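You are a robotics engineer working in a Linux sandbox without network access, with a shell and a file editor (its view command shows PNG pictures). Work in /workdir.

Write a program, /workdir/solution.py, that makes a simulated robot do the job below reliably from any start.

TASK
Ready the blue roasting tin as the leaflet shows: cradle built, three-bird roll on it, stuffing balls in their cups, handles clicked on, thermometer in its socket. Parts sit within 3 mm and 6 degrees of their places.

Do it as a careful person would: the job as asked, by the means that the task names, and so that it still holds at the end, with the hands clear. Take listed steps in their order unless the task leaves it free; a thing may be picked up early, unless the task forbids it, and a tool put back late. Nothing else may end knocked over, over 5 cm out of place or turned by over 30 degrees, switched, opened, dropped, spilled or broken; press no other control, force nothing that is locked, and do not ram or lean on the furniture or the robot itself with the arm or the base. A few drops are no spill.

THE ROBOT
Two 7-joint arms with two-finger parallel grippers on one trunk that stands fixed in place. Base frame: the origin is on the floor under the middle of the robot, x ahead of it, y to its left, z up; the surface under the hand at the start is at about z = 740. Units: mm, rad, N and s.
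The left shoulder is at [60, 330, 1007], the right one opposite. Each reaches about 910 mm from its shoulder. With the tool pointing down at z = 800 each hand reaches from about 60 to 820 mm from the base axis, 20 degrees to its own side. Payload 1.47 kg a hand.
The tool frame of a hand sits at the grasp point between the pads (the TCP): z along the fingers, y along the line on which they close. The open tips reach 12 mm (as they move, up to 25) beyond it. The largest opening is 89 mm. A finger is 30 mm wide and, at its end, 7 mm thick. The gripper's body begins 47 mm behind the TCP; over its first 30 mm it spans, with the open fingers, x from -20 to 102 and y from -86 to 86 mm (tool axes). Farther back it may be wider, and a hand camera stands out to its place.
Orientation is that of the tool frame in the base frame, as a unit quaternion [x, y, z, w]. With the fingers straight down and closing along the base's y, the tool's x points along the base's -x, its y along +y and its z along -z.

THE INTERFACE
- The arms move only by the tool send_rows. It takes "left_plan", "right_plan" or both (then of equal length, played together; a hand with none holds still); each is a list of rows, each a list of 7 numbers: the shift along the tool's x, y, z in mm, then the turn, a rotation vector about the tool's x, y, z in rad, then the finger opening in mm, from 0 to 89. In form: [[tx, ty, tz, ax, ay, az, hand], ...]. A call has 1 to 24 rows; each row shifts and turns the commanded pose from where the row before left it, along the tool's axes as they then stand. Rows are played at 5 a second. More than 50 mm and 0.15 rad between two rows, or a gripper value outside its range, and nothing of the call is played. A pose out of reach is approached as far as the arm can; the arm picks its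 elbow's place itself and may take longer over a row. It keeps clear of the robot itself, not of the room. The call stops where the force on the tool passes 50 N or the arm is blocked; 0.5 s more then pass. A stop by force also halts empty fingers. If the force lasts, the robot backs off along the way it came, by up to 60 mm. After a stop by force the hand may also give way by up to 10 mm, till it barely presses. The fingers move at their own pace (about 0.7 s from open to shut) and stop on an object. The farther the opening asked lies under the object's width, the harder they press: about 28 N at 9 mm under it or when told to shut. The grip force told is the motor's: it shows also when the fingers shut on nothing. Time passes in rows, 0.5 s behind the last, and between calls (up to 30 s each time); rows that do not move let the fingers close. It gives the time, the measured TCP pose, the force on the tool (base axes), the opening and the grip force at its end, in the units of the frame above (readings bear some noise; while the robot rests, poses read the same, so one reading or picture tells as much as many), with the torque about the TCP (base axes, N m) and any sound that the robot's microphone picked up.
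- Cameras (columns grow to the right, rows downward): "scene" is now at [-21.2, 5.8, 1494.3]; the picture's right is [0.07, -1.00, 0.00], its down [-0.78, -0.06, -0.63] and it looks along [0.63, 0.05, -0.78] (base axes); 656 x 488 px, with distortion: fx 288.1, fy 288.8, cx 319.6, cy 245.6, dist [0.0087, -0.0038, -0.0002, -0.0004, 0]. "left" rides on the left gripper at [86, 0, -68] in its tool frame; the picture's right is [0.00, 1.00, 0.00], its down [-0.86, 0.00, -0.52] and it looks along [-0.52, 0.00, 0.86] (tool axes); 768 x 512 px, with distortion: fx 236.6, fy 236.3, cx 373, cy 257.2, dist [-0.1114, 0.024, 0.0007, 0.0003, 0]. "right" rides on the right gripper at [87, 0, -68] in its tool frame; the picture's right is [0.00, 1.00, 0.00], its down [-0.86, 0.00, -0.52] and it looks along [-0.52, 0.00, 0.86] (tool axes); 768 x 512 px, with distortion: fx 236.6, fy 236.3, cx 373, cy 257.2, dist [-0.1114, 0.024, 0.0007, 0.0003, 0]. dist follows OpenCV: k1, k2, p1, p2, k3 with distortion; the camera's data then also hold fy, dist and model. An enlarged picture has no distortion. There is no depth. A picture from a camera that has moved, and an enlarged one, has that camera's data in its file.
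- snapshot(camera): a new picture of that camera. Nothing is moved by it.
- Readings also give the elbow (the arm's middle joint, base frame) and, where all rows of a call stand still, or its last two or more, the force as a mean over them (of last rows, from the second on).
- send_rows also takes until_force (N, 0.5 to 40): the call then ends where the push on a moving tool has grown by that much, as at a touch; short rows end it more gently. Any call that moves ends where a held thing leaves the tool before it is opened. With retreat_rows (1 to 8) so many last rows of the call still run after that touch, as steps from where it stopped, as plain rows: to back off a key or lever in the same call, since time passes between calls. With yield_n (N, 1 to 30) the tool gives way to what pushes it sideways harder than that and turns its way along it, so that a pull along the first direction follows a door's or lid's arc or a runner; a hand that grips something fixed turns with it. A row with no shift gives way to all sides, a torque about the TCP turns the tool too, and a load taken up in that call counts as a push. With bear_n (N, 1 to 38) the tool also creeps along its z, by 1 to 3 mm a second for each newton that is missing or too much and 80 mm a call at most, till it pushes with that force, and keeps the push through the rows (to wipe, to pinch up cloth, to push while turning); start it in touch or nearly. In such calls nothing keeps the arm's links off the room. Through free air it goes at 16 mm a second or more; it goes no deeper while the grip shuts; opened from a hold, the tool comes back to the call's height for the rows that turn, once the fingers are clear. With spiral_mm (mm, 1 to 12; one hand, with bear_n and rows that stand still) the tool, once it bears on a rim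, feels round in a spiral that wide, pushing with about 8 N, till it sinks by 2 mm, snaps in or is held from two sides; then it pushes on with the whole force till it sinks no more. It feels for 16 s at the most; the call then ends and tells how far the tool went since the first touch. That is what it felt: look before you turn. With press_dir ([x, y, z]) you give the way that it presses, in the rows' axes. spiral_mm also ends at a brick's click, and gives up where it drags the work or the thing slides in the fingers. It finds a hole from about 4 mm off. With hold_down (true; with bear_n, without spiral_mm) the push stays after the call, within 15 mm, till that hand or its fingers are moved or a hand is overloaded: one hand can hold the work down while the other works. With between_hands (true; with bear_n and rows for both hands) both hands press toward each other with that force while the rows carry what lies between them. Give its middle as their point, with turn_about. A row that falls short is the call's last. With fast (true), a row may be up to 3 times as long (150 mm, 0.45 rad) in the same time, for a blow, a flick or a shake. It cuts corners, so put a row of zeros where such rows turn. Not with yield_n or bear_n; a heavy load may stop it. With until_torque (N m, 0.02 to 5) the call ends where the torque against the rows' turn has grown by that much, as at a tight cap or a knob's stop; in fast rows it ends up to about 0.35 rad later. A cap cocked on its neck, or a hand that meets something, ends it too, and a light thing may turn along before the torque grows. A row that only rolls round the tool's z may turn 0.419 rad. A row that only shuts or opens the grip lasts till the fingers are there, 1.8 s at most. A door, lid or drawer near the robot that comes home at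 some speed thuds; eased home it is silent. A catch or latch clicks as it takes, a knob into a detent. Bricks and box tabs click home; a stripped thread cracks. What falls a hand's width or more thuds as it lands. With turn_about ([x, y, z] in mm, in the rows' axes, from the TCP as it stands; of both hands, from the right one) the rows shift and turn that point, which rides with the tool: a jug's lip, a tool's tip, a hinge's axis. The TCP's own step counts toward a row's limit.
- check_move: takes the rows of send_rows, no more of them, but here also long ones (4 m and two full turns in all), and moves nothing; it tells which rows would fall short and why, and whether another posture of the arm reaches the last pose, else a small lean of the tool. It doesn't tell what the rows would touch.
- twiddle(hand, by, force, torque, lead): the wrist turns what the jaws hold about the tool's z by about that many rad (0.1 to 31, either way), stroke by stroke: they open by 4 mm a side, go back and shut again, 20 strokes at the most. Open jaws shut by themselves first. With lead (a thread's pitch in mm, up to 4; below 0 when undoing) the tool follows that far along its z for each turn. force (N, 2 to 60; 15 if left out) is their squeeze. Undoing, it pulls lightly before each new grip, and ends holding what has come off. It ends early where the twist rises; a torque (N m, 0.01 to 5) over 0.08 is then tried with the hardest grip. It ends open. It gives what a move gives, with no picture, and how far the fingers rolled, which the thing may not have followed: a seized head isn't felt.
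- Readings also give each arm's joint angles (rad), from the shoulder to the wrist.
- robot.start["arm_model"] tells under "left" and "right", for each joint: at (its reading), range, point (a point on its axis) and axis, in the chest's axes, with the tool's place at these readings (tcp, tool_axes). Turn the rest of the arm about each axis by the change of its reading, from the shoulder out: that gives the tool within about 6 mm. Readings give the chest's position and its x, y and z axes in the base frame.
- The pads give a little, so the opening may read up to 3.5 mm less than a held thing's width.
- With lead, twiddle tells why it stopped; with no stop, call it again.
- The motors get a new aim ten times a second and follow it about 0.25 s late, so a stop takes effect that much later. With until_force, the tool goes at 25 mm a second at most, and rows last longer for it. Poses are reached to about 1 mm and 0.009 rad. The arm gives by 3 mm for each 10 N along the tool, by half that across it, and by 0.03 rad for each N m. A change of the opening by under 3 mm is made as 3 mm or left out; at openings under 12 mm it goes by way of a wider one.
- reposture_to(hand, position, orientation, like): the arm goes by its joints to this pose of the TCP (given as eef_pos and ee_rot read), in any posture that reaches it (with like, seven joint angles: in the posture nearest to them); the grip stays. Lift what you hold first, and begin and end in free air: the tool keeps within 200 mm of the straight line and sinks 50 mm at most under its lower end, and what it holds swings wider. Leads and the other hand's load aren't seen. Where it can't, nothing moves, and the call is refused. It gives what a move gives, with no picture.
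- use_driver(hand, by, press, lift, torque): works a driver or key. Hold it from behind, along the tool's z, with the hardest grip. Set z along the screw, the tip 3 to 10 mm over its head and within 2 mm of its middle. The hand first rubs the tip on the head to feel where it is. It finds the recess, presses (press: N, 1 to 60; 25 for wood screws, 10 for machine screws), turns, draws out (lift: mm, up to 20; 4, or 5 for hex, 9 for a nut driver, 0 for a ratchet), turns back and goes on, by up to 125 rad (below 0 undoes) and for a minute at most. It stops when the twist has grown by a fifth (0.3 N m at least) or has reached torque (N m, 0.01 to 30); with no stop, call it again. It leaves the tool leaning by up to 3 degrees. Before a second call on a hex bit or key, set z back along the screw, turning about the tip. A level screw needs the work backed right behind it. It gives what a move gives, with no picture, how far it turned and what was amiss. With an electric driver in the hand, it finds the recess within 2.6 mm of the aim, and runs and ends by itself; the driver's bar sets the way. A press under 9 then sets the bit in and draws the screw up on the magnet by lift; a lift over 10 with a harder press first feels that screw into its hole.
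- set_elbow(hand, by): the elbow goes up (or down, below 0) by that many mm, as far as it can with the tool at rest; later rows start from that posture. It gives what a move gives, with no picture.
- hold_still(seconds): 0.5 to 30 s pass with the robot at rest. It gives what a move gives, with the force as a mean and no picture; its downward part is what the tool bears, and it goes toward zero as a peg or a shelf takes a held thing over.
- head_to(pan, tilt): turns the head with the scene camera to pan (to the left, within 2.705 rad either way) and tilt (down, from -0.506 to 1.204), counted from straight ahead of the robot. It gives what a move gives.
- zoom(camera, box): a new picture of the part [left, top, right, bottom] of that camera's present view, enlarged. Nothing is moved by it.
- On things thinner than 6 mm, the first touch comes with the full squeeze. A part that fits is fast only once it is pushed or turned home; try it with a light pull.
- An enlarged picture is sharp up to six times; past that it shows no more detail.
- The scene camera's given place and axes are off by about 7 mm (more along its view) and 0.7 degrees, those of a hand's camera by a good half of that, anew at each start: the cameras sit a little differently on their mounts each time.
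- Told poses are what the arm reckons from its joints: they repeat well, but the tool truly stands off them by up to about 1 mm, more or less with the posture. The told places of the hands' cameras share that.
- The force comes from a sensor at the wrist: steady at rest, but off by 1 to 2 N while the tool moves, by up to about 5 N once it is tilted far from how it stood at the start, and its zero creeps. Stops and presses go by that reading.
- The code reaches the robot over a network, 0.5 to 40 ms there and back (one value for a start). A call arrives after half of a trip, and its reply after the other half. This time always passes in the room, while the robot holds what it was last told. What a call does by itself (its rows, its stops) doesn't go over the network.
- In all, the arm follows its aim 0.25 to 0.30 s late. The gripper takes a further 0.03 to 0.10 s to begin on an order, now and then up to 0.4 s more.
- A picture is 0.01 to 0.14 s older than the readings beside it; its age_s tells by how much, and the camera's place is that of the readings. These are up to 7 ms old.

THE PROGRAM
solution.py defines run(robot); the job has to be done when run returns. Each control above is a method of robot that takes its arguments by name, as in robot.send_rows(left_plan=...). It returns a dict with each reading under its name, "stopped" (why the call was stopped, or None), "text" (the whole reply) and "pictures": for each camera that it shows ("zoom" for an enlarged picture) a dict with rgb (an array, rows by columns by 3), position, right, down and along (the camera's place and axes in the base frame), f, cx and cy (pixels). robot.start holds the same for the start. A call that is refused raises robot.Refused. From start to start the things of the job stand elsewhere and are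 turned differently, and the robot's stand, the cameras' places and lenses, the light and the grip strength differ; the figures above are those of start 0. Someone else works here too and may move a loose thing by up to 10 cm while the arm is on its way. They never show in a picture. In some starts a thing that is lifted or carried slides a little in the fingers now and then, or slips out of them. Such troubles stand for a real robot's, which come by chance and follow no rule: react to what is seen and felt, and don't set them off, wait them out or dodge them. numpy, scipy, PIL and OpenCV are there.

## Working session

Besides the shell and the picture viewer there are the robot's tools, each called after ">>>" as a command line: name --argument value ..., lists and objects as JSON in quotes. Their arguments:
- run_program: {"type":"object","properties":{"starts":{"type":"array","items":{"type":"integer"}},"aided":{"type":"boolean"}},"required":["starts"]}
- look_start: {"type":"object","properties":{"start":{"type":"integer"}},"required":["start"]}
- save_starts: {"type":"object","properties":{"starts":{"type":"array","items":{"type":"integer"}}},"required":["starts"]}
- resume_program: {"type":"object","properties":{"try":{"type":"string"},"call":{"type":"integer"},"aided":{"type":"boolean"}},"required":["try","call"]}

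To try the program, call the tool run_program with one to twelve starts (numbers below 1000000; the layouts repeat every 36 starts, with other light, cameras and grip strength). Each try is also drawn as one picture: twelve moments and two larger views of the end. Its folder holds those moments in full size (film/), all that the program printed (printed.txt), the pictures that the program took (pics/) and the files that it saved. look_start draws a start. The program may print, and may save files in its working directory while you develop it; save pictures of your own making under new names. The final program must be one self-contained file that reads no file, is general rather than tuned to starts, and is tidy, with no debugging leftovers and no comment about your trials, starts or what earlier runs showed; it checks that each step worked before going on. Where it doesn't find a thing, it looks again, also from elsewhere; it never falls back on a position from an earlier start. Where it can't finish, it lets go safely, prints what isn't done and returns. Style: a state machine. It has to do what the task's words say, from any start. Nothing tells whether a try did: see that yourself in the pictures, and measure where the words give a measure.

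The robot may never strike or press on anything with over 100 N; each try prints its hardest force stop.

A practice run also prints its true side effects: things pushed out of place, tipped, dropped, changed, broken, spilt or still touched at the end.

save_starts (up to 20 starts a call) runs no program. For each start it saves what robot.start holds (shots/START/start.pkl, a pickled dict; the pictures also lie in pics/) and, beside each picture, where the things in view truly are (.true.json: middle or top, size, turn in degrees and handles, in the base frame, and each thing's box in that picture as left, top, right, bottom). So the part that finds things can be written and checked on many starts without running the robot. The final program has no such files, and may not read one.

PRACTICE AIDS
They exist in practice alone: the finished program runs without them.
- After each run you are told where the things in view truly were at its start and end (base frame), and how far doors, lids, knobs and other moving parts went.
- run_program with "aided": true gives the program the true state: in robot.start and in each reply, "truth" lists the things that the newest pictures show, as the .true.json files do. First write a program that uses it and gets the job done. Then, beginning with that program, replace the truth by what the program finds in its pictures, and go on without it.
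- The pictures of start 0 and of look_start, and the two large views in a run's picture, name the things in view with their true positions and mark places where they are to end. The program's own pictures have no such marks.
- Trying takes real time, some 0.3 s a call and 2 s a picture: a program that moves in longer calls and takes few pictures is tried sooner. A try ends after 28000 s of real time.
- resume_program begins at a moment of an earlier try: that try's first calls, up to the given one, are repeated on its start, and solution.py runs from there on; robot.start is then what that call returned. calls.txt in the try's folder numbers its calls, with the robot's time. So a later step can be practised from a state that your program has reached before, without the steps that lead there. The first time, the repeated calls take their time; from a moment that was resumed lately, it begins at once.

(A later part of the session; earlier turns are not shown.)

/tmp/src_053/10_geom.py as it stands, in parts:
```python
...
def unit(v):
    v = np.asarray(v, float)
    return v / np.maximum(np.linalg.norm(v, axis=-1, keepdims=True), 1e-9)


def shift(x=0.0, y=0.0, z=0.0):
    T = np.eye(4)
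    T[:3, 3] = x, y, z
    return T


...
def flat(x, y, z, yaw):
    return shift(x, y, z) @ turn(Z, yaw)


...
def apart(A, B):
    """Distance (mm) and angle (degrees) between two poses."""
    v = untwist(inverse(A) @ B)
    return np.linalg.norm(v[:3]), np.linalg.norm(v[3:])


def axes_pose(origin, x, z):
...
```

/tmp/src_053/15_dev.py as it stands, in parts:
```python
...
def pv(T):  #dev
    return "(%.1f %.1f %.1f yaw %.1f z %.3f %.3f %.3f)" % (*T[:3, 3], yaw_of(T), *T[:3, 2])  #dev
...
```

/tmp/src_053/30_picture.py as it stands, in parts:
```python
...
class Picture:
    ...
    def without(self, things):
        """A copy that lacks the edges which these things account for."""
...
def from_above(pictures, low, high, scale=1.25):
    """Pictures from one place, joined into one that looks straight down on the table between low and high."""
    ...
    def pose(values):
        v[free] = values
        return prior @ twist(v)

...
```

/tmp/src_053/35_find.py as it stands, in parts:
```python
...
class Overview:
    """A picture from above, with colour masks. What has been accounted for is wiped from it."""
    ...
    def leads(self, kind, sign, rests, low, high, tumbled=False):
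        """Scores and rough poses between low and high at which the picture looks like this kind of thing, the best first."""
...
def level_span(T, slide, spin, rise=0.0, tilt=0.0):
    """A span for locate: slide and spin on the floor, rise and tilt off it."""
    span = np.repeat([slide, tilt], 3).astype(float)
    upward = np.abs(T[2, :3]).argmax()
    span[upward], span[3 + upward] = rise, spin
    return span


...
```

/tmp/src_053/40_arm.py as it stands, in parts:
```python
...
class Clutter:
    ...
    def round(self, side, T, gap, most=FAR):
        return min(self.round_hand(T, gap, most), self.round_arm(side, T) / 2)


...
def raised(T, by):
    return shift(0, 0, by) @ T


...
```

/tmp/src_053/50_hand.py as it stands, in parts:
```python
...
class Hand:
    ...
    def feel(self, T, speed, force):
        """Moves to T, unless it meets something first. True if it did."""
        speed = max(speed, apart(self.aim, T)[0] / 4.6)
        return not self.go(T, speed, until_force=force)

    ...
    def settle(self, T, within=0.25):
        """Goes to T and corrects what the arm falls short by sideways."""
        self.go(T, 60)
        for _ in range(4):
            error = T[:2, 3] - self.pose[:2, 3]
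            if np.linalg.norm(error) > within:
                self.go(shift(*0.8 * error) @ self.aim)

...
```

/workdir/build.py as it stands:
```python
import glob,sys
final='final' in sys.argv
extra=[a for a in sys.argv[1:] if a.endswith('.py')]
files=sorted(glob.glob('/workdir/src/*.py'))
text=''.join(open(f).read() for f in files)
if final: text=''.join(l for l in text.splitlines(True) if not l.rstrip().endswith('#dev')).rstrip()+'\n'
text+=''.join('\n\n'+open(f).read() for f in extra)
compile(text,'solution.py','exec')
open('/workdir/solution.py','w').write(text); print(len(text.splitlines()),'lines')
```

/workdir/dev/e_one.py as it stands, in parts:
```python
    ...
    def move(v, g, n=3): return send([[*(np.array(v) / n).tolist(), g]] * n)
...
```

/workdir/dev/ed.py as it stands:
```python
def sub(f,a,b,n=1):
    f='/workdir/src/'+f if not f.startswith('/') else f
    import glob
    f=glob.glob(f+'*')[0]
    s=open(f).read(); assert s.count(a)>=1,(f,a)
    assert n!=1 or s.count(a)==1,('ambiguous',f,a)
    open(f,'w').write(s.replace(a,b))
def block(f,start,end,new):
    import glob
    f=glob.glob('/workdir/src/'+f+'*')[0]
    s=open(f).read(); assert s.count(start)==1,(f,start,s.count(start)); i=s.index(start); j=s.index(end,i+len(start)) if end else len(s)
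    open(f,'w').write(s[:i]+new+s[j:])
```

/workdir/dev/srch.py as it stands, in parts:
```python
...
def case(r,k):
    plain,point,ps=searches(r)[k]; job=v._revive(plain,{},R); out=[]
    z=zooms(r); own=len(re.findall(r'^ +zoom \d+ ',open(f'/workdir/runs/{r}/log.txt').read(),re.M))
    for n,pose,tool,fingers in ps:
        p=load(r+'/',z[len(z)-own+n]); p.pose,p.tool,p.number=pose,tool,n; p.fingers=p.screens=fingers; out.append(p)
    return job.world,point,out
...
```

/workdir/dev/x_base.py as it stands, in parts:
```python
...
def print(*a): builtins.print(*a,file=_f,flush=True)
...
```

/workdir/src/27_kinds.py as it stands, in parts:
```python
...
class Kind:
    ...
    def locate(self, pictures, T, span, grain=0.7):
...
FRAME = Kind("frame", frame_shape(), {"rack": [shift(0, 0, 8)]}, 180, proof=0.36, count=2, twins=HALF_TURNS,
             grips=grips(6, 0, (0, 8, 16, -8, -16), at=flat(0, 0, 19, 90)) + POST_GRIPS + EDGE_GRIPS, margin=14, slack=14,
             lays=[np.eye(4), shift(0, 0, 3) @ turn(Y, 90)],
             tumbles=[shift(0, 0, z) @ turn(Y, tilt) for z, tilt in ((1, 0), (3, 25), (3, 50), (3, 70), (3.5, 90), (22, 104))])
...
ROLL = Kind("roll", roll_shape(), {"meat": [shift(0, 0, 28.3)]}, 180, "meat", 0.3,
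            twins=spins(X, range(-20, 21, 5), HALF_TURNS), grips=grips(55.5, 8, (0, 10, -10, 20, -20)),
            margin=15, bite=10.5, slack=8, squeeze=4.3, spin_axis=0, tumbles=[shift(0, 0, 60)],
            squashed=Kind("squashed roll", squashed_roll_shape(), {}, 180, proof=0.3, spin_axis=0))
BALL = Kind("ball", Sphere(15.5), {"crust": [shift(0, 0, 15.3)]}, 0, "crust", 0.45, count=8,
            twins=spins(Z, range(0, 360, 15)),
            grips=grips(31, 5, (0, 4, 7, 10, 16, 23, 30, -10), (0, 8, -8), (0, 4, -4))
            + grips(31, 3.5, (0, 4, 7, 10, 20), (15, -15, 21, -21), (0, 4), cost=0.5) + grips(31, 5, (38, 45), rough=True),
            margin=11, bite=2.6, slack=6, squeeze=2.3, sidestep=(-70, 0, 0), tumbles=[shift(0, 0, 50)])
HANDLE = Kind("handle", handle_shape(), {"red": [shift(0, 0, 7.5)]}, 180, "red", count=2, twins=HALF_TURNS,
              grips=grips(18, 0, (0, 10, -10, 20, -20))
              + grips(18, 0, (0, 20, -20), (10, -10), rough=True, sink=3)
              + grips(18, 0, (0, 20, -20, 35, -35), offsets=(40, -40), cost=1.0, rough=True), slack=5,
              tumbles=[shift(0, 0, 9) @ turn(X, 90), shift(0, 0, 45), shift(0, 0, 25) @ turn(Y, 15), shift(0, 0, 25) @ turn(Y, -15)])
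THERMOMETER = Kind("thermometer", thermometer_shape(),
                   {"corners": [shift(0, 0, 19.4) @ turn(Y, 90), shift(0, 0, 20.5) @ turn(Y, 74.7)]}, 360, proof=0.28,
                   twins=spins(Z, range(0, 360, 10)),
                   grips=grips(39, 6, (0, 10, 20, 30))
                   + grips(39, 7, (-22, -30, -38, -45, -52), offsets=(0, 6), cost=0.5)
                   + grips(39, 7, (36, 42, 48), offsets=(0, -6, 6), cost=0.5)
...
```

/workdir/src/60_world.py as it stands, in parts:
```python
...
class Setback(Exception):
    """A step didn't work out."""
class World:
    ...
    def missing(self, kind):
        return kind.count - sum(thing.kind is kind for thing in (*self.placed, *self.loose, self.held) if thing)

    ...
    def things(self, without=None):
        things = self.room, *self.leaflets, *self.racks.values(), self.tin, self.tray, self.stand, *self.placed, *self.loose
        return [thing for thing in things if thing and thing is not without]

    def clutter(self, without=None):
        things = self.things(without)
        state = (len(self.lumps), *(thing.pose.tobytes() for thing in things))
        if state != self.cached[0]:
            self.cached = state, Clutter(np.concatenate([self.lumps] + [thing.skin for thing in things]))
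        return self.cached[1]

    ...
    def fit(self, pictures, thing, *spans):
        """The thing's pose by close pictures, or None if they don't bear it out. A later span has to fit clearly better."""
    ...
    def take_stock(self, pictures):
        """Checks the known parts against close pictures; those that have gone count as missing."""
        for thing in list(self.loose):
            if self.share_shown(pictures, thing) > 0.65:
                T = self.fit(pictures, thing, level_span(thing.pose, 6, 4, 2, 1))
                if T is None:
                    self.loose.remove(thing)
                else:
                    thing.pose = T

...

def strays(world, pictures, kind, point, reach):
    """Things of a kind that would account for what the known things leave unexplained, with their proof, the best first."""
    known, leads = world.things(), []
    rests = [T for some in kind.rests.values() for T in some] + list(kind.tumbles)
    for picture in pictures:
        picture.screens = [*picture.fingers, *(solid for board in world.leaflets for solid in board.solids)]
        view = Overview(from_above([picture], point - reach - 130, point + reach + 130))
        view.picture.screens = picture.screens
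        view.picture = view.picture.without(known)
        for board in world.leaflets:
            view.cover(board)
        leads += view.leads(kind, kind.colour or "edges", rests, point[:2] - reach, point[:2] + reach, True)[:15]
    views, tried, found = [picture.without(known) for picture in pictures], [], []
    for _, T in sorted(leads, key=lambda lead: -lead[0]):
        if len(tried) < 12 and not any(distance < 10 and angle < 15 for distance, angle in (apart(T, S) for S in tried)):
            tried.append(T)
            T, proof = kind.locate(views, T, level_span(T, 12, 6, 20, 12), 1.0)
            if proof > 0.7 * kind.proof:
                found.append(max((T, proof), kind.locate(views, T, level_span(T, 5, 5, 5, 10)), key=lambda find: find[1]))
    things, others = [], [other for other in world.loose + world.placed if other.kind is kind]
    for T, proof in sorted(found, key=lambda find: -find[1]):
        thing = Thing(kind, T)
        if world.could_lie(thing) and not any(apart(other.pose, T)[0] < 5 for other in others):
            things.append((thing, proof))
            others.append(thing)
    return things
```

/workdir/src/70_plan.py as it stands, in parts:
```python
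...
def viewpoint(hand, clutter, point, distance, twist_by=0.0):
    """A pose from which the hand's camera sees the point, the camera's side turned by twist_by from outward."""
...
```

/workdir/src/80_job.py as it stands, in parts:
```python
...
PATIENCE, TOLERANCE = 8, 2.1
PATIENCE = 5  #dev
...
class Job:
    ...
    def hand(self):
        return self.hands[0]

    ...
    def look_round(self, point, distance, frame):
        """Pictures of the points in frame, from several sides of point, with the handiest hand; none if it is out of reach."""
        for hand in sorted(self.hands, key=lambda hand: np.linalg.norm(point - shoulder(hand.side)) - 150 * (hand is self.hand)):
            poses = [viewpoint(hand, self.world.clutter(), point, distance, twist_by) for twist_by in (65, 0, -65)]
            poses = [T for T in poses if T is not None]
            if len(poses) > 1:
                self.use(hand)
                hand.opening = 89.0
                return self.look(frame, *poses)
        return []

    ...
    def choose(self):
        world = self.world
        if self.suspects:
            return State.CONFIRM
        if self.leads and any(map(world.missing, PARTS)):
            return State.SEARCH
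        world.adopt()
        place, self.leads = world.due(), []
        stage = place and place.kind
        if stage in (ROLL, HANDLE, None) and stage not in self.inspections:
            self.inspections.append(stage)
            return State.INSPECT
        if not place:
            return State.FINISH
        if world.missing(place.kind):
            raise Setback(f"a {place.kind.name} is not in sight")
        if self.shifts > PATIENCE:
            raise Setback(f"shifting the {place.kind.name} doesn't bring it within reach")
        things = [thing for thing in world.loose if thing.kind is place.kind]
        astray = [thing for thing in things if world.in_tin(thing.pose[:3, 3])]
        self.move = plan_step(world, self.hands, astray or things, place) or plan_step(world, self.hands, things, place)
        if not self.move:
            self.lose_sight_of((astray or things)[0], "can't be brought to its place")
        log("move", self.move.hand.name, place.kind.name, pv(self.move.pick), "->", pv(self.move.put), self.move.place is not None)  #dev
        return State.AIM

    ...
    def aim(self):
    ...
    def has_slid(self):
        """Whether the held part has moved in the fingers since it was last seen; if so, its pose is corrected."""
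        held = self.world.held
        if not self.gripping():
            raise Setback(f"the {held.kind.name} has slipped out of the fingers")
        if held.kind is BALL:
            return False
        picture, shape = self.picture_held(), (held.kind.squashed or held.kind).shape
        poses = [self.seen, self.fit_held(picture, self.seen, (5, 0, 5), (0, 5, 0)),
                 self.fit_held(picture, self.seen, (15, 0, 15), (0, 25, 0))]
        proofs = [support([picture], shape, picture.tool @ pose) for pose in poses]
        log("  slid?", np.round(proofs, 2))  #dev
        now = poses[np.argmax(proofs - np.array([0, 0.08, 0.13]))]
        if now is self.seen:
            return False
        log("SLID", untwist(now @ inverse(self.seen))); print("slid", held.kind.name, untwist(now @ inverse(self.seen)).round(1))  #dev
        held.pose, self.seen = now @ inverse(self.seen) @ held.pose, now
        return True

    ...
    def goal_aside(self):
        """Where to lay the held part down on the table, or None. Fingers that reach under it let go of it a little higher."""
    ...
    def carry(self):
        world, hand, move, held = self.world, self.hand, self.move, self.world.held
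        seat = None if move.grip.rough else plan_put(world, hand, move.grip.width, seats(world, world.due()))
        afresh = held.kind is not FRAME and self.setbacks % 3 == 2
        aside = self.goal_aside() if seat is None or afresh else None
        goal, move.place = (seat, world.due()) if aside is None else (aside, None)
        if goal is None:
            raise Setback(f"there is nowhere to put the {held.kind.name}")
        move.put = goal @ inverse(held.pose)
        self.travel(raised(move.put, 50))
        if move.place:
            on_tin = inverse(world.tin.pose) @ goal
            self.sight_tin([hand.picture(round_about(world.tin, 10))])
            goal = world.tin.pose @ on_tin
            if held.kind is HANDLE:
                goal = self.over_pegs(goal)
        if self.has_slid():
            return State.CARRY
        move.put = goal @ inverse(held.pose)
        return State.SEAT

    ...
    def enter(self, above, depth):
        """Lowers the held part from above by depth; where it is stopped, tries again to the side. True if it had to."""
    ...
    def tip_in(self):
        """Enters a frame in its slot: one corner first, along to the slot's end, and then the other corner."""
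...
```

```bash
cd /workdir; cat src/30_picture.py
```

```text
# ---------------------------------------------------------------- pictures and model fitting

def camera_pose(data):
    T = shift(*data["position"])
    u, _, v = np.linalg.svd(np.array([data["right"], data["down"], data["along"]]).T)
    T[:3, :3] = u @ v
    return T


class Picture:
    """An enlarged, undistorted picture. screens are solids (base frame) that may stand in the way."""

    def __init__(self, data, mount=np.eye(4)):
        self.rgb = np.ascontiguousarray(data["rgb"])
        self.told = camera_pose(data)
        self.pose = self.told @ mount
        self.f, self.centre = data["f"], np.array([data["cx"], data["cy"]])
        self.screens = self.fingers = []
        self.size = np.array(self.rgb.shape[1::-1])
        self.tone = cv2.GaussianBlur(np.log(self.rgb.astype(np.float32) + 25), (0, 0), 0.9)
        self.fields = {}

    @property
    def eye(self):
        return self.pose[:3, 3]

    def project(self, points, pose=None):
        local = carry(inverse(self.pose if pose is None else pose), points)
        return self.f * local[..., :2] / np.maximum(local[..., 2:], 1.0) + self.centre

    def rays(self, pixels):
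        pixels = (np.asarray(pixels, float) - self.centre) / self.f
        return unit(np.concatenate([pixels, np.ones_like(pixels[..., :1])], -1)) @ self.pose[:3, :3].T

    def at_height(self, pixels, z):
        rays = self.rays(pixels)
        return self.eye + rays * (z - self.eye[2]) / np.minimum(rays[..., 2:], -0.02)

    def scale(self, point):
        """Pixels per mm at a point."""
        return self.f / max((point - self.eye) @ self.pose[:3, 2], 10.0)

    def shows(self, pixels, border=4):
        return ((pixels >= border) & (pixels < self.size - border)).all(-1)

    def field(self, blur):
        """Edge direction as a doubled-angle complex number: 1 long on a clear edge, 0 on a plain surface."""
        blur = round(blur * 2) / 2
        if blur not in self.fields:
            if blur:
                field = cv2.GaussianBlur(self.field(0).view(np.float32).reshape(*self.size[::-1], 2), (0, 0), blur)
            else:
                gx, gy = (cv2.Sobel(self.tone, -1, *d, scale=0.125) for d in ((1, 0), (0, 1)))
                xx, yy, xy = (cv2.GaussianBlur((a * b).sum(2), (0, 0), 0.7) for a, b in ((gx, gx), (gy, gy), (gx, gy)))
                floor = 8 * np.median((xx + yy)[::4, ::4]) + 2e-4
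                field = np.dstack([xx - yy, 2 * xy]) / (xx + yy + floor)[..., None]
            self.fields[blur] = np.ascontiguousarray(field, np.float32).view(np.complex64)[..., 0]
        return self.fields[blur]

    def outline(self, shape, T, most=None, framed=True, screened=True):
        """The shape's edges that this picture shows: points (shape frame), pixels and normals."""
        eye = carry(inverse(T), self.eye)
        points, tangents = shape.edges(eye)
        pixels = self.project(carry(T, points))
        keep = (self.shows(pixels) | (not framed)) & (np.abs((unit(points - eye) * tangents).sum(1)) < 0.95)
        keep[keep] = ~hidden(points[keep], eye, shape.solids)
        keep[keep] = ~hidden(carry(T, points[keep]), self.eye, self.screens * screened, 1.0)
        index = np.flatnonzero(keep)
        if most and len(index) > most:
            index = index[np.linspace(0, len(index) - 1, most).astype(int)]
        along = unit(self.project(carry(T, points[index] + 0.2 * tangents[index])) - pixels[index])
        return points[index], pixels[index], along[:, ::-1] * [-1, 1]

    def without(self, things):
        """A copy that lacks the edges which these things account for."""
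        field, masks = self.field(0), np.zeros((12, *self.size[::-1]), np.uint8)
        for thing in things:
            _, pixels, normals = self.outline(thing.kind.shape, thing.pose)
            scale = self.scale(thing.pose[:3, 3])
            headings = np.rint(np.arctan2(normals[:, 1], normals[:, 0]) * 12 / np.pi).astype(int) % 12
            for pixel, along, heading in zip(pixels, 2 * scale * normals[:, ::-1] * [1, -1], headings):
                cv2.line(masks[heading], *np.rint([pixel - along, pixel + along]).astype(int).tolist(), 1, int(4 * scale) + 1)
        masks = masks | np.roll(masks, 1, 0) | np.roll(masks, -1, 0)
        headings = np.rint(np.angle(field) * 6 / np.pi).astype(int) % 12
        rest = copy.copy(self)
        rest.fields = {0: field * (np.take_along_axis(masks, headings[None], 0)[0] == 0)}
        return rest

    def agreement(self, pixels, normals, blur=0.0):
        """Per edge point: 1 where the picture has an edge in that direction, about 0 elsewhere."""
        u, v = np.moveaxis(np.clip(np.rint(pixels), 0, self.size - 1).astype(np.int32), -1, 0)
        return (self.field(blur)[v, u] * (normals[..., 0] - 1j * normals[..., 1]) ** 2).real * self.shows(pixels, 1)

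    def matches(self, shape, T, reach):
        """For each shown edge point, the picture's edge across it, at most reach pixels away."""
        points, pixels, normals = self.outline(shape, T)
        if not len(points):
            return points, pixels, normals, np.zeros(0)
        steps = np.arange(-int(reach) - 3, int(reach) + 3.01, 0.5)
        profile = 0
        for side in (-2, 0, 2):
            grid = ((pixels + side * normals[:, ::-1] * [1, -1])[:, None] + steps[:, None] * normals[:, None])
            profile = profile + cv2.remap(self.tone, grid.astype(np.float32), None, cv2.INTER_LINEAR,
                                          borderMode=cv2.BORDER_REPLICATE) / 3
        slope = np.linalg.norm(profile[:, 4:] - profile[:, :-4], axis=2) / 2
        steps = steps[3:-3]
        left, middle, right = slope[:, :-2], slope[:, 1:-1], slope[:, 2:]
        merit = np.sqrt(middle) * np.exp(-0.5 * (steps / reach) ** 2) * ((middle >= left) & (middle > right))
        row, best = np.arange(len(points)), merit.argmax(1)
        left, middle, right = left[row, best], middle[row, best], right[row, best]
        offset = steps[best] + 0.25 * (right - left) / np.maximum(2 * middle - left - right, 1e-6)
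        found = pixels + offset[:, None] * normals
        weight = self.agreement(found, normals).clip(0) * (merit[row, best] > 0)
        keep = weight > 0.15
        return points[keep], found[keep], normals[keep], weight[keep]


def from_above(pictures, low, high, scale=1.25):
    """Pictures from one place, joined into one that looks straight down on the table between low and high."""
    eye = pictures[0].eye
    data = dict(position=eye, right=-Y, down=-X, along=-Z, f=scale * (eye[2] - TABLE),
                cx=scale * (high[1] - eye[1]), cy=scale * (high[0] - eye[0]))
    size = (int(scale * (high[1] - low[1])), int(scale * (high[0] - low[0])))

    def lens(f, cx, cy):
        return np.array([[f, 0, cx], [0, f, cy], [0, 0, 1.0]])

    rays = camera_pose(data)[:3, :3] @ np.linalg.inv(lens(data["f"], data["cx"], data["cy"]))
    total = np.zeros((*size[::-1], 4), np.float32)
    for picture in pictures:
        across, down = (np.minimum(np.arange(n), np.arange(n)[::-1]).clip(2, 40) - 2 for n in picture.size)
        weight = (np.outer(down, across)[..., None] ** 2).astype(np.float32)
        layer = cv2.warpPerspective(np.dstack([picture.rgb * weight, weight]),
                                    lens(picture.f, *picture.centre) @ picture.pose[:3, :3].T @ rays, size,
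                                    flags=cv2.INTER_LINEAR | cv2.WARP_INVERSE_MAP)
        total += layer
    return Picture(dict(data, rgb=(total[..., :3] / np.maximum(total[..., 3:], 1e-3)).astype(np.uint8)))


def misfit(picture, match, T, camera=None):
    """Robust residuals (pixels) of matched edges for a pose of the shape, and of the camera."""
    points, pixels, normals, weight = match
    error = ((picture.project(carry(T, points), camera) - pixels) * normals).sum(1)
    return np.sign(error) * np.sqrt(weight * np.log1p(error ** 2))


def support(pictures, shape, T):
    """How much of the shape's outline the pictures bear out, from 0 to 1."""
    values = np.concatenate([p.agreement(*p.outline(shape, T)[1:]) for p in pictures])
    return values.sum() / (len(values) + 8)


def search(pictures, shape, T, span, grain=0.7):
    """The best pose within span (mm and degrees along and about the shape's axes) of T, coarse to fine."""
    span = np.array(span, float)
    random = np.random.default_rng(0)
    size = np.sqrt((shape.edges(carry(inverse(T), pictures[0].eye))[0] ** 2).mean(0))
    lever = np.r_[1, 1, 1, np.radians(np.sqrt((size ** 2).sum() - size ** 2)).clip(0.1)]
    views = [(p, *p.outline(shape, T, 260)) for p in pictures]
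    views = [view for view in views if len(view[1])]
    if not views:
        return T
    step = grain
    while np.prod(np.ceil(2 * span * lever / step).clip(1)) > 5000:
        step *= 1.15
    counts = np.ceil(2 * span * lever / step).clip(1).astype(int)
    trials = np.array(list(itertools.product(*[(np.arange(n) + 0.5) / n * 2 - 1 for n in counts]))) * span
    while True:
        turns = Rotation.from_rotvec(trials[:, 3:], degrees=True).as_matrix().astype(np.float32)
        score = 0
        for picture, points, _, normals in views:
            M = (inverse(picture.pose) @ T).astype(np.float32)
            local = points.astype(np.float32) @ (M[:3, :3] @ turns).transpose(0, 2, 1) + carry(M, trials[:, None, :3])
            pixels = picture.f * local[..., :2] / np.maximum(local[..., 2:], 1) + picture.centre
            blur = min(0.4 * step * picture.scale(T[:3, 3]), 14)
            score = score + picture.agreement(pixels, normals, blur).sum(1)
        best = trials[np.argsort(-score)[:30]]
        if step <= grain:
            return T @ twist(best[0])
        spread = np.minimum(0.8 * step / lever, span)
        trials = np.r_[best, (best[:, None] + random.uniform(-1, 1, (len(best), 40, 6)) * spread).reshape(-1, 6)]
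        step *= 0.55


def refine(pictures, shape, T, span, prior=None):
    """T fitted to the edges nearby; it stays near prior, the more so the smaller span is."""
    span = np.array(span, float)
    free = span > 0
    prior = T if prior is None else prior
    v = untwist(inverse(prior) @ T)

    def pose(values):
        v[free] = values
        return prior @ twist(v)

    for reach in (1.2, 0.8, 0.6):
        found = [(p, p.matches(shape, T, max(1.5, reach * p.scale(T[:3, 3])))) for p in pictures]
        result = least_squares(lambda values: np.concatenate(
            [misfit(p, m, pose(values)) for p, m in found] + [4 * values / span[free]]),
            v[free].copy(), method="lm", max_nfev=80, ftol=1e-4)
        T = pose(result.x)
    return T


def locate(pictures, shape, T, span, grain=0.7):
    """The pose near T that fits the pictures best, and its support."""
    T = refine(pictures, shape, search(pictures, shape, T, span, grain), span, T)
    return T, support(pictures, shape, T)
```

```bash
cd /workdir; cat > /tmp/t5.py <<'E'
import sys; sys.path.insert(0,'/workdir/dev')
from srch import *
r='059_start7'
TT=shift(452.3,207.6,755.5)@axes_pose((0,0,0),unit(np.array([1,0,0.3])),unit(np.array([-0.291,-0.203,0.935])))
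for k in (4,5):
    w,point,ps=case(r,k); known=w.things(); kind=FRAME; reach=190
    rests=[T for some in kind.rests.values() for T in some]+list(kind.tumbles)
    for picture in ps:
        picture.screens=[*picture.fingers]
        view=Overview(from_above([picture],point-reach-130,point+reach+130)); view.picture.screens=picture.screens; view.picture=view.picture.without(known)
        t0=time.time(); L=view.leads(kind,'edges',rests,point[:2]-reach,point[:2]+reach,True)
        c=carry(TT,(0,0,40))
        near=[(i,round(float(s),2),pv(T)) for i,(s,T) in enumerate(L) if np.linalg.norm(carry(T,(0,0,40))-c)<30 and abs(T[:3,1]@TT[:3,1])>0.9][:2]
        print(k,round(time.time()-t0),'top',[round(float(s),2) for s,_ in L[:15:3]],pv(L[0][1]),near)
E
python3 /tmp/t5.py
```

```text
4 14 top [0.37, 0.34, 0.33, 0.31, 0.3] (258.3 198.1 741.0 yaw -80.0 z 0.000 0.000 1.000) [(4, 0.33, '(432.3 198.1 741.0 yaw 8.9 z 0.000 0.000 1.000)'), (7, 0.33, '(432.3 198.1 741.0 yaw -173.3 z 0.000 0.000 1.000)')]
4 15 top [0.47, 0.44, 0.43, 0.38, 0.36] (264.3 57.1 741.0 yaw 102.2 z 0.000 0.000 1.000) [(235, 0.22, '(435.3 204.1 748.0 yaw 8.9 z 0.000 0.000 1.000)'), (285, 0.21, '(447.3 213.1 743.0 yaw -173.3 z -0.420 -0.049 0.906)')]
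4 19 top [0.43, 0.42, 0.41, 0.41, 0.4] (414.3 144.1 748.0 yaw -177.8 z 0.000 0.000 1.000) [(19, 0.39, '(414.3 198.1 748.0 yaw -177.8 z 0.000 0.000 1.000)'), (24, 0.38, '(414.3 198.1 741.0 yaw 4.4 z 0.000 0.000 1.000)')]
5 20 top [0.39, 0.37, 0.35, 0.34, 0.33] (422.3 194.5 741.0 yaw 13.3 z 0.000 0.000 1.000) [(0, 0.39, '(422.3 194.5 741.0 yaw 13.3 z 0.000 0.000 1.000)'), (4, 0.36, '(425.3 194.5 741.0 yaw -173.3 z 0.000 0.000 1.000)')]
5 18 top [0.44, 0.43, 0.41, 0.4, 0.4] (398.3 59.5 748.0 yaw 106.7 z 0.000 0.000 1.000) [(135, 0.26, '(443.3 203.5 743.0 yaw -168.9 z -0.415 -0.081 0.906)'), (175, 0.24, '(437.3 203.5 743.0 yaw -160.0 z -0.397 -0.145 0.906)')]
5 19 top [0.42, 0.38, 0.37, 0.36, 0.36] (620.3 32.5 748.0 yaw -88.9 z 0.000 0.000 1.000) [(26, 0.34, '(407.3 200.5 743.0 yaw 13.3 z 0.411 0.097 0.906)'), (70, 0.32, '(407.3 212.5 743.0 yaw 17.8 z 0.402 0.129 0.906)')]
```

```bash
cd /workdir; cat > /tmp/t6.py <<'E'
import sys; sys.path.insert(0,'/workdir/dev')
from srch import *
r='059_start7'
for k,leads in ((4,[(432.3,198.1,741,8.9),(414.3,198.1,748,2.2)]),(5,[(422.3,194.5,741,13.3),(425.3,194.5,741,6.7)])):
    w,point,ps=case(r,k); views=[p.without(w.things()) for p in ps]
    for l in leads:
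        T0=flat(*l)
        for sp in ((12,6,20,12),(24,10,20,20),(30,12,20,25)):
            t0=time.time(); T,p=FRAME.locate(views,T0,level_span(T0,*sp),1.0); T2,p2=FRAME.locate(views,T,level_span(T,8,6,8,12))
            print(k,sp,pv(T),round(p,2),round(p2,2),round(time.time()-t0,1))
E
python3 /tmp/t6.py
```

```text
4 (12, 6, 20, 12) (437.3 206.3 754.0 yaw 3.4 z 0.079 -0.157 0.984) 0.28 0.46 1.1
4 (24, 10, 20, 20) (452.5 207.9 755.8 yaw -1.9 z -0.290 -0.198 0.936) 0.47 0.46 1.1
4 (30, 12, 20, 25) (415.6 200.2 762.6 yaw -1.3 z 0.192 -0.102 0.976) 0.23 0.17 1.0
4 (12, 6, 20, 12) (406.1 200.4 754.0 yaw 0.1 z 0.236 -0.110 0.965) 0.17 0.2 1.0
4 (24, 10, 20, 20) (408.9 188.7 761.1 yaw -1.2 z 0.197 0.064 0.978) 0.2 0.2 1.0
4 (30, 12, 20, 25) (407.3 199.8 757.9 yaw -2.3 z 0.227 -0.099 0.969) 0.15 0.2 1.1
5 (12, 6, 20, 12) (428.6 203.9 755.8 yaw 6.9 z 0.254 -0.116 0.960) 0.29 0.28 1.1
5 (24, 10, 20, 20) (451.9 207.9 755.3 yaw -1.7 z -0.288 -0.203 0.936) 0.44 0.44 1.0
5 (30, 12, 20, 25) (452.0 207.9 755.5 yaw -1.8 z -0.291 -0.203 0.935) 0.44 0.44 1.0
5 (12, 6, 20, 12) (441.6 206.8 753.3 yaw 1.2 z -0.049 -0.176 0.983) 0.3 0.44 1.0
5 (24, 10, 20, 20) (452.2 207.8 755.6 yaw -1.9 z -0.296 -0.202 0.934) 0.44 0.44 1.0
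5 (30, 12, 20, 25) (451.9 207.9 755.4 yaw -1.8 z -0.288 -0.204 0.936) 0.44 0.44 1.1
```

```bash
cd /workdir; python3 - <<'E'
import sys; sys.path.insert(0,'dev')
from ed import *
sub('60_world','''        if len(tried) < 12 and not any(distance < 10 and angle < 15 for distance, angle in (apart(T, S) for S in tried)):
            tried.append(T)
            T, proof = kind.locate(views, T, level_span(T, 12, 6, 20, 12), 1.0)
            if proof > 0.7 * kind.proof:
                found.append(max((T, proof), kind.locate(views, T, level_span(T, 5, 5, 5, 10)), key=lambda find: find[1]))
''','''        if len(tried) < 14 and not any(distance < 10 and angle < 15 for distance, angle in (apart(T, S) for S in tried)):
            tried.append(T)
            T, proof = best_find(kind.locate(views, T, level_span(T, *span), 1.0) for span in ((12, 6, 20, 12), (24, 10, 20, 20)))
            if proof > 0.7 * kind.proof:
                found.append(best_find([(T, proof), kind.locate(views, T, level_span(T, 7, 6, 7, 12))]))
''')
sub('60_world','''def strays(world, pictures''','''def best_find(finds):
    return max(finds, key=lambda find: find[1])


def strays(world, pictures''')
sub('60_world','''                T = self.fit(pictures, thing, level_span(thing.pose, 6, 4, 2, 1))
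''','''                T = self.fit(pictures, thing, level_span(thing.pose, 6, 4, 2, 1), level_span(thing.pose, 14, 9, 3, 3))
''')
sub('80_job','''        if world.missing(place.kind):
            raise Setback(f"a {place.kind.name} is not in sight")
        if self.shifts > PATIENCE:
            raise Setback(f"shifting the {place.kind.name} doesn't bring it within reach")
        things = [thing for thing in world.loose if thing.kind is place.kind]
''','''        things = [thing for thing in world.loose if thing.kind is place.kind]
        if world.missing(place.kind) and not (things and self.setbacks > 1):
            raise Setback(f"a {place.kind.name} is not in sight")
        if self.shifts > PATIENCE:
            raise Setback(f"shifting the {place.kind.name} doesn't bring it within reach")
''')
sub('80_job','''            poses = [viewpoint(hand, self.world.clutter(), point, distance, twist_by) for twist_by in (65, 0, -65)]
''','''            twists = np.array([65, 0, -65]) + (0, 0, 25, -25)[self.setbacks % 4]
            poses = [viewpoint(hand, self.world.clutter(), point, distance, twist_by) for twist_by in twists]
''')
sub('80_job','''        now = poses[np.argmax(proofs - np.array([0, 0.08, 0.13]))]
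''','''        if max(proofs) < 0.3 and self.move.place:
            raise Setback(f"the {held.kind.name} isn't where it was in the fingers")
        now = poses[np.argmax(proofs - np.array([0, 0.08, 0.13]))]
''')
sub('80_job','''        afresh = held.kind is not FRAME and self.setbacks % 3 == 2
        aside = self.goal_aside() if seat is None or afresh else None
''','''        aside = self.goal_aside() if seat is None or self.setbacks % 3 == 2 else None
''')
E
grep -n "setbacks" src/80_job.py
```

```text
49:    setbacks, and shifts of parts on the table, are counted since the last part went in. seen is the held part's pose as
58:        self.calibrated, self.setbacks, self.shifts = False, 0, 0
217:            twists = np.array([65, 0, -65]) + (0, 0, 25, -25)[self.setbacks % 4]
229:        return 0.52 - 0.02 * self.setbacks
267:        if world.missing(place.kind) and not (things and self.setbacks > 1):
422:        aside = self.goal_aside() if seat is None or self.setbacks % 3 == 2 else None
515:        self.setbacks += self.setbacks % 3 == 2
543:        if not self.world.verify(pictures, place, TOLERANCE + 0.2 * self.setbacks):
546:        self.setbacks = self.shifts = 0
566:        self.setbacks += 1
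575:        if self.setbacks > PATIENCE:
```

```bash
cd /workdir; python3 - <<'E'
import sys; sys.path.insert(0,'dev')
from ed import *
block('80_job','''        entry = move.place.entry if move.place else 3
''','''        height = hand.pose[2, 3] - move.put[2, 3]''','''        if not move.place:
            hand.feel(raised(move.put, 7), 25, 4)
        elif kind is FRAME:
            self.tip_in()
        elif kind in (HANDLE, THERMOMETER):
            self.enter(raised(move.put, move.place.entry + 3), 9)
        elif kind is BALL:
            if self.enter(raised(move.put, 24), 19):
                hand.feel(raised(move.put, 5), 3, 2)
        else:
            hand.settle(raised(move.put, move.place.entry + 4))
        if not (move.place and kind is HANDLE):
            hand.feel(raised(hand.aim, move.put[2, 3] - hand.aim[2, 3] - 2.5), *{BALL: (3, 2), ROLL: (3, 3)}.get(kind, (5, 5)))
''')
E
python3 build.py; cp -r src /tmp/src_060
```

```text
2500 lines
```

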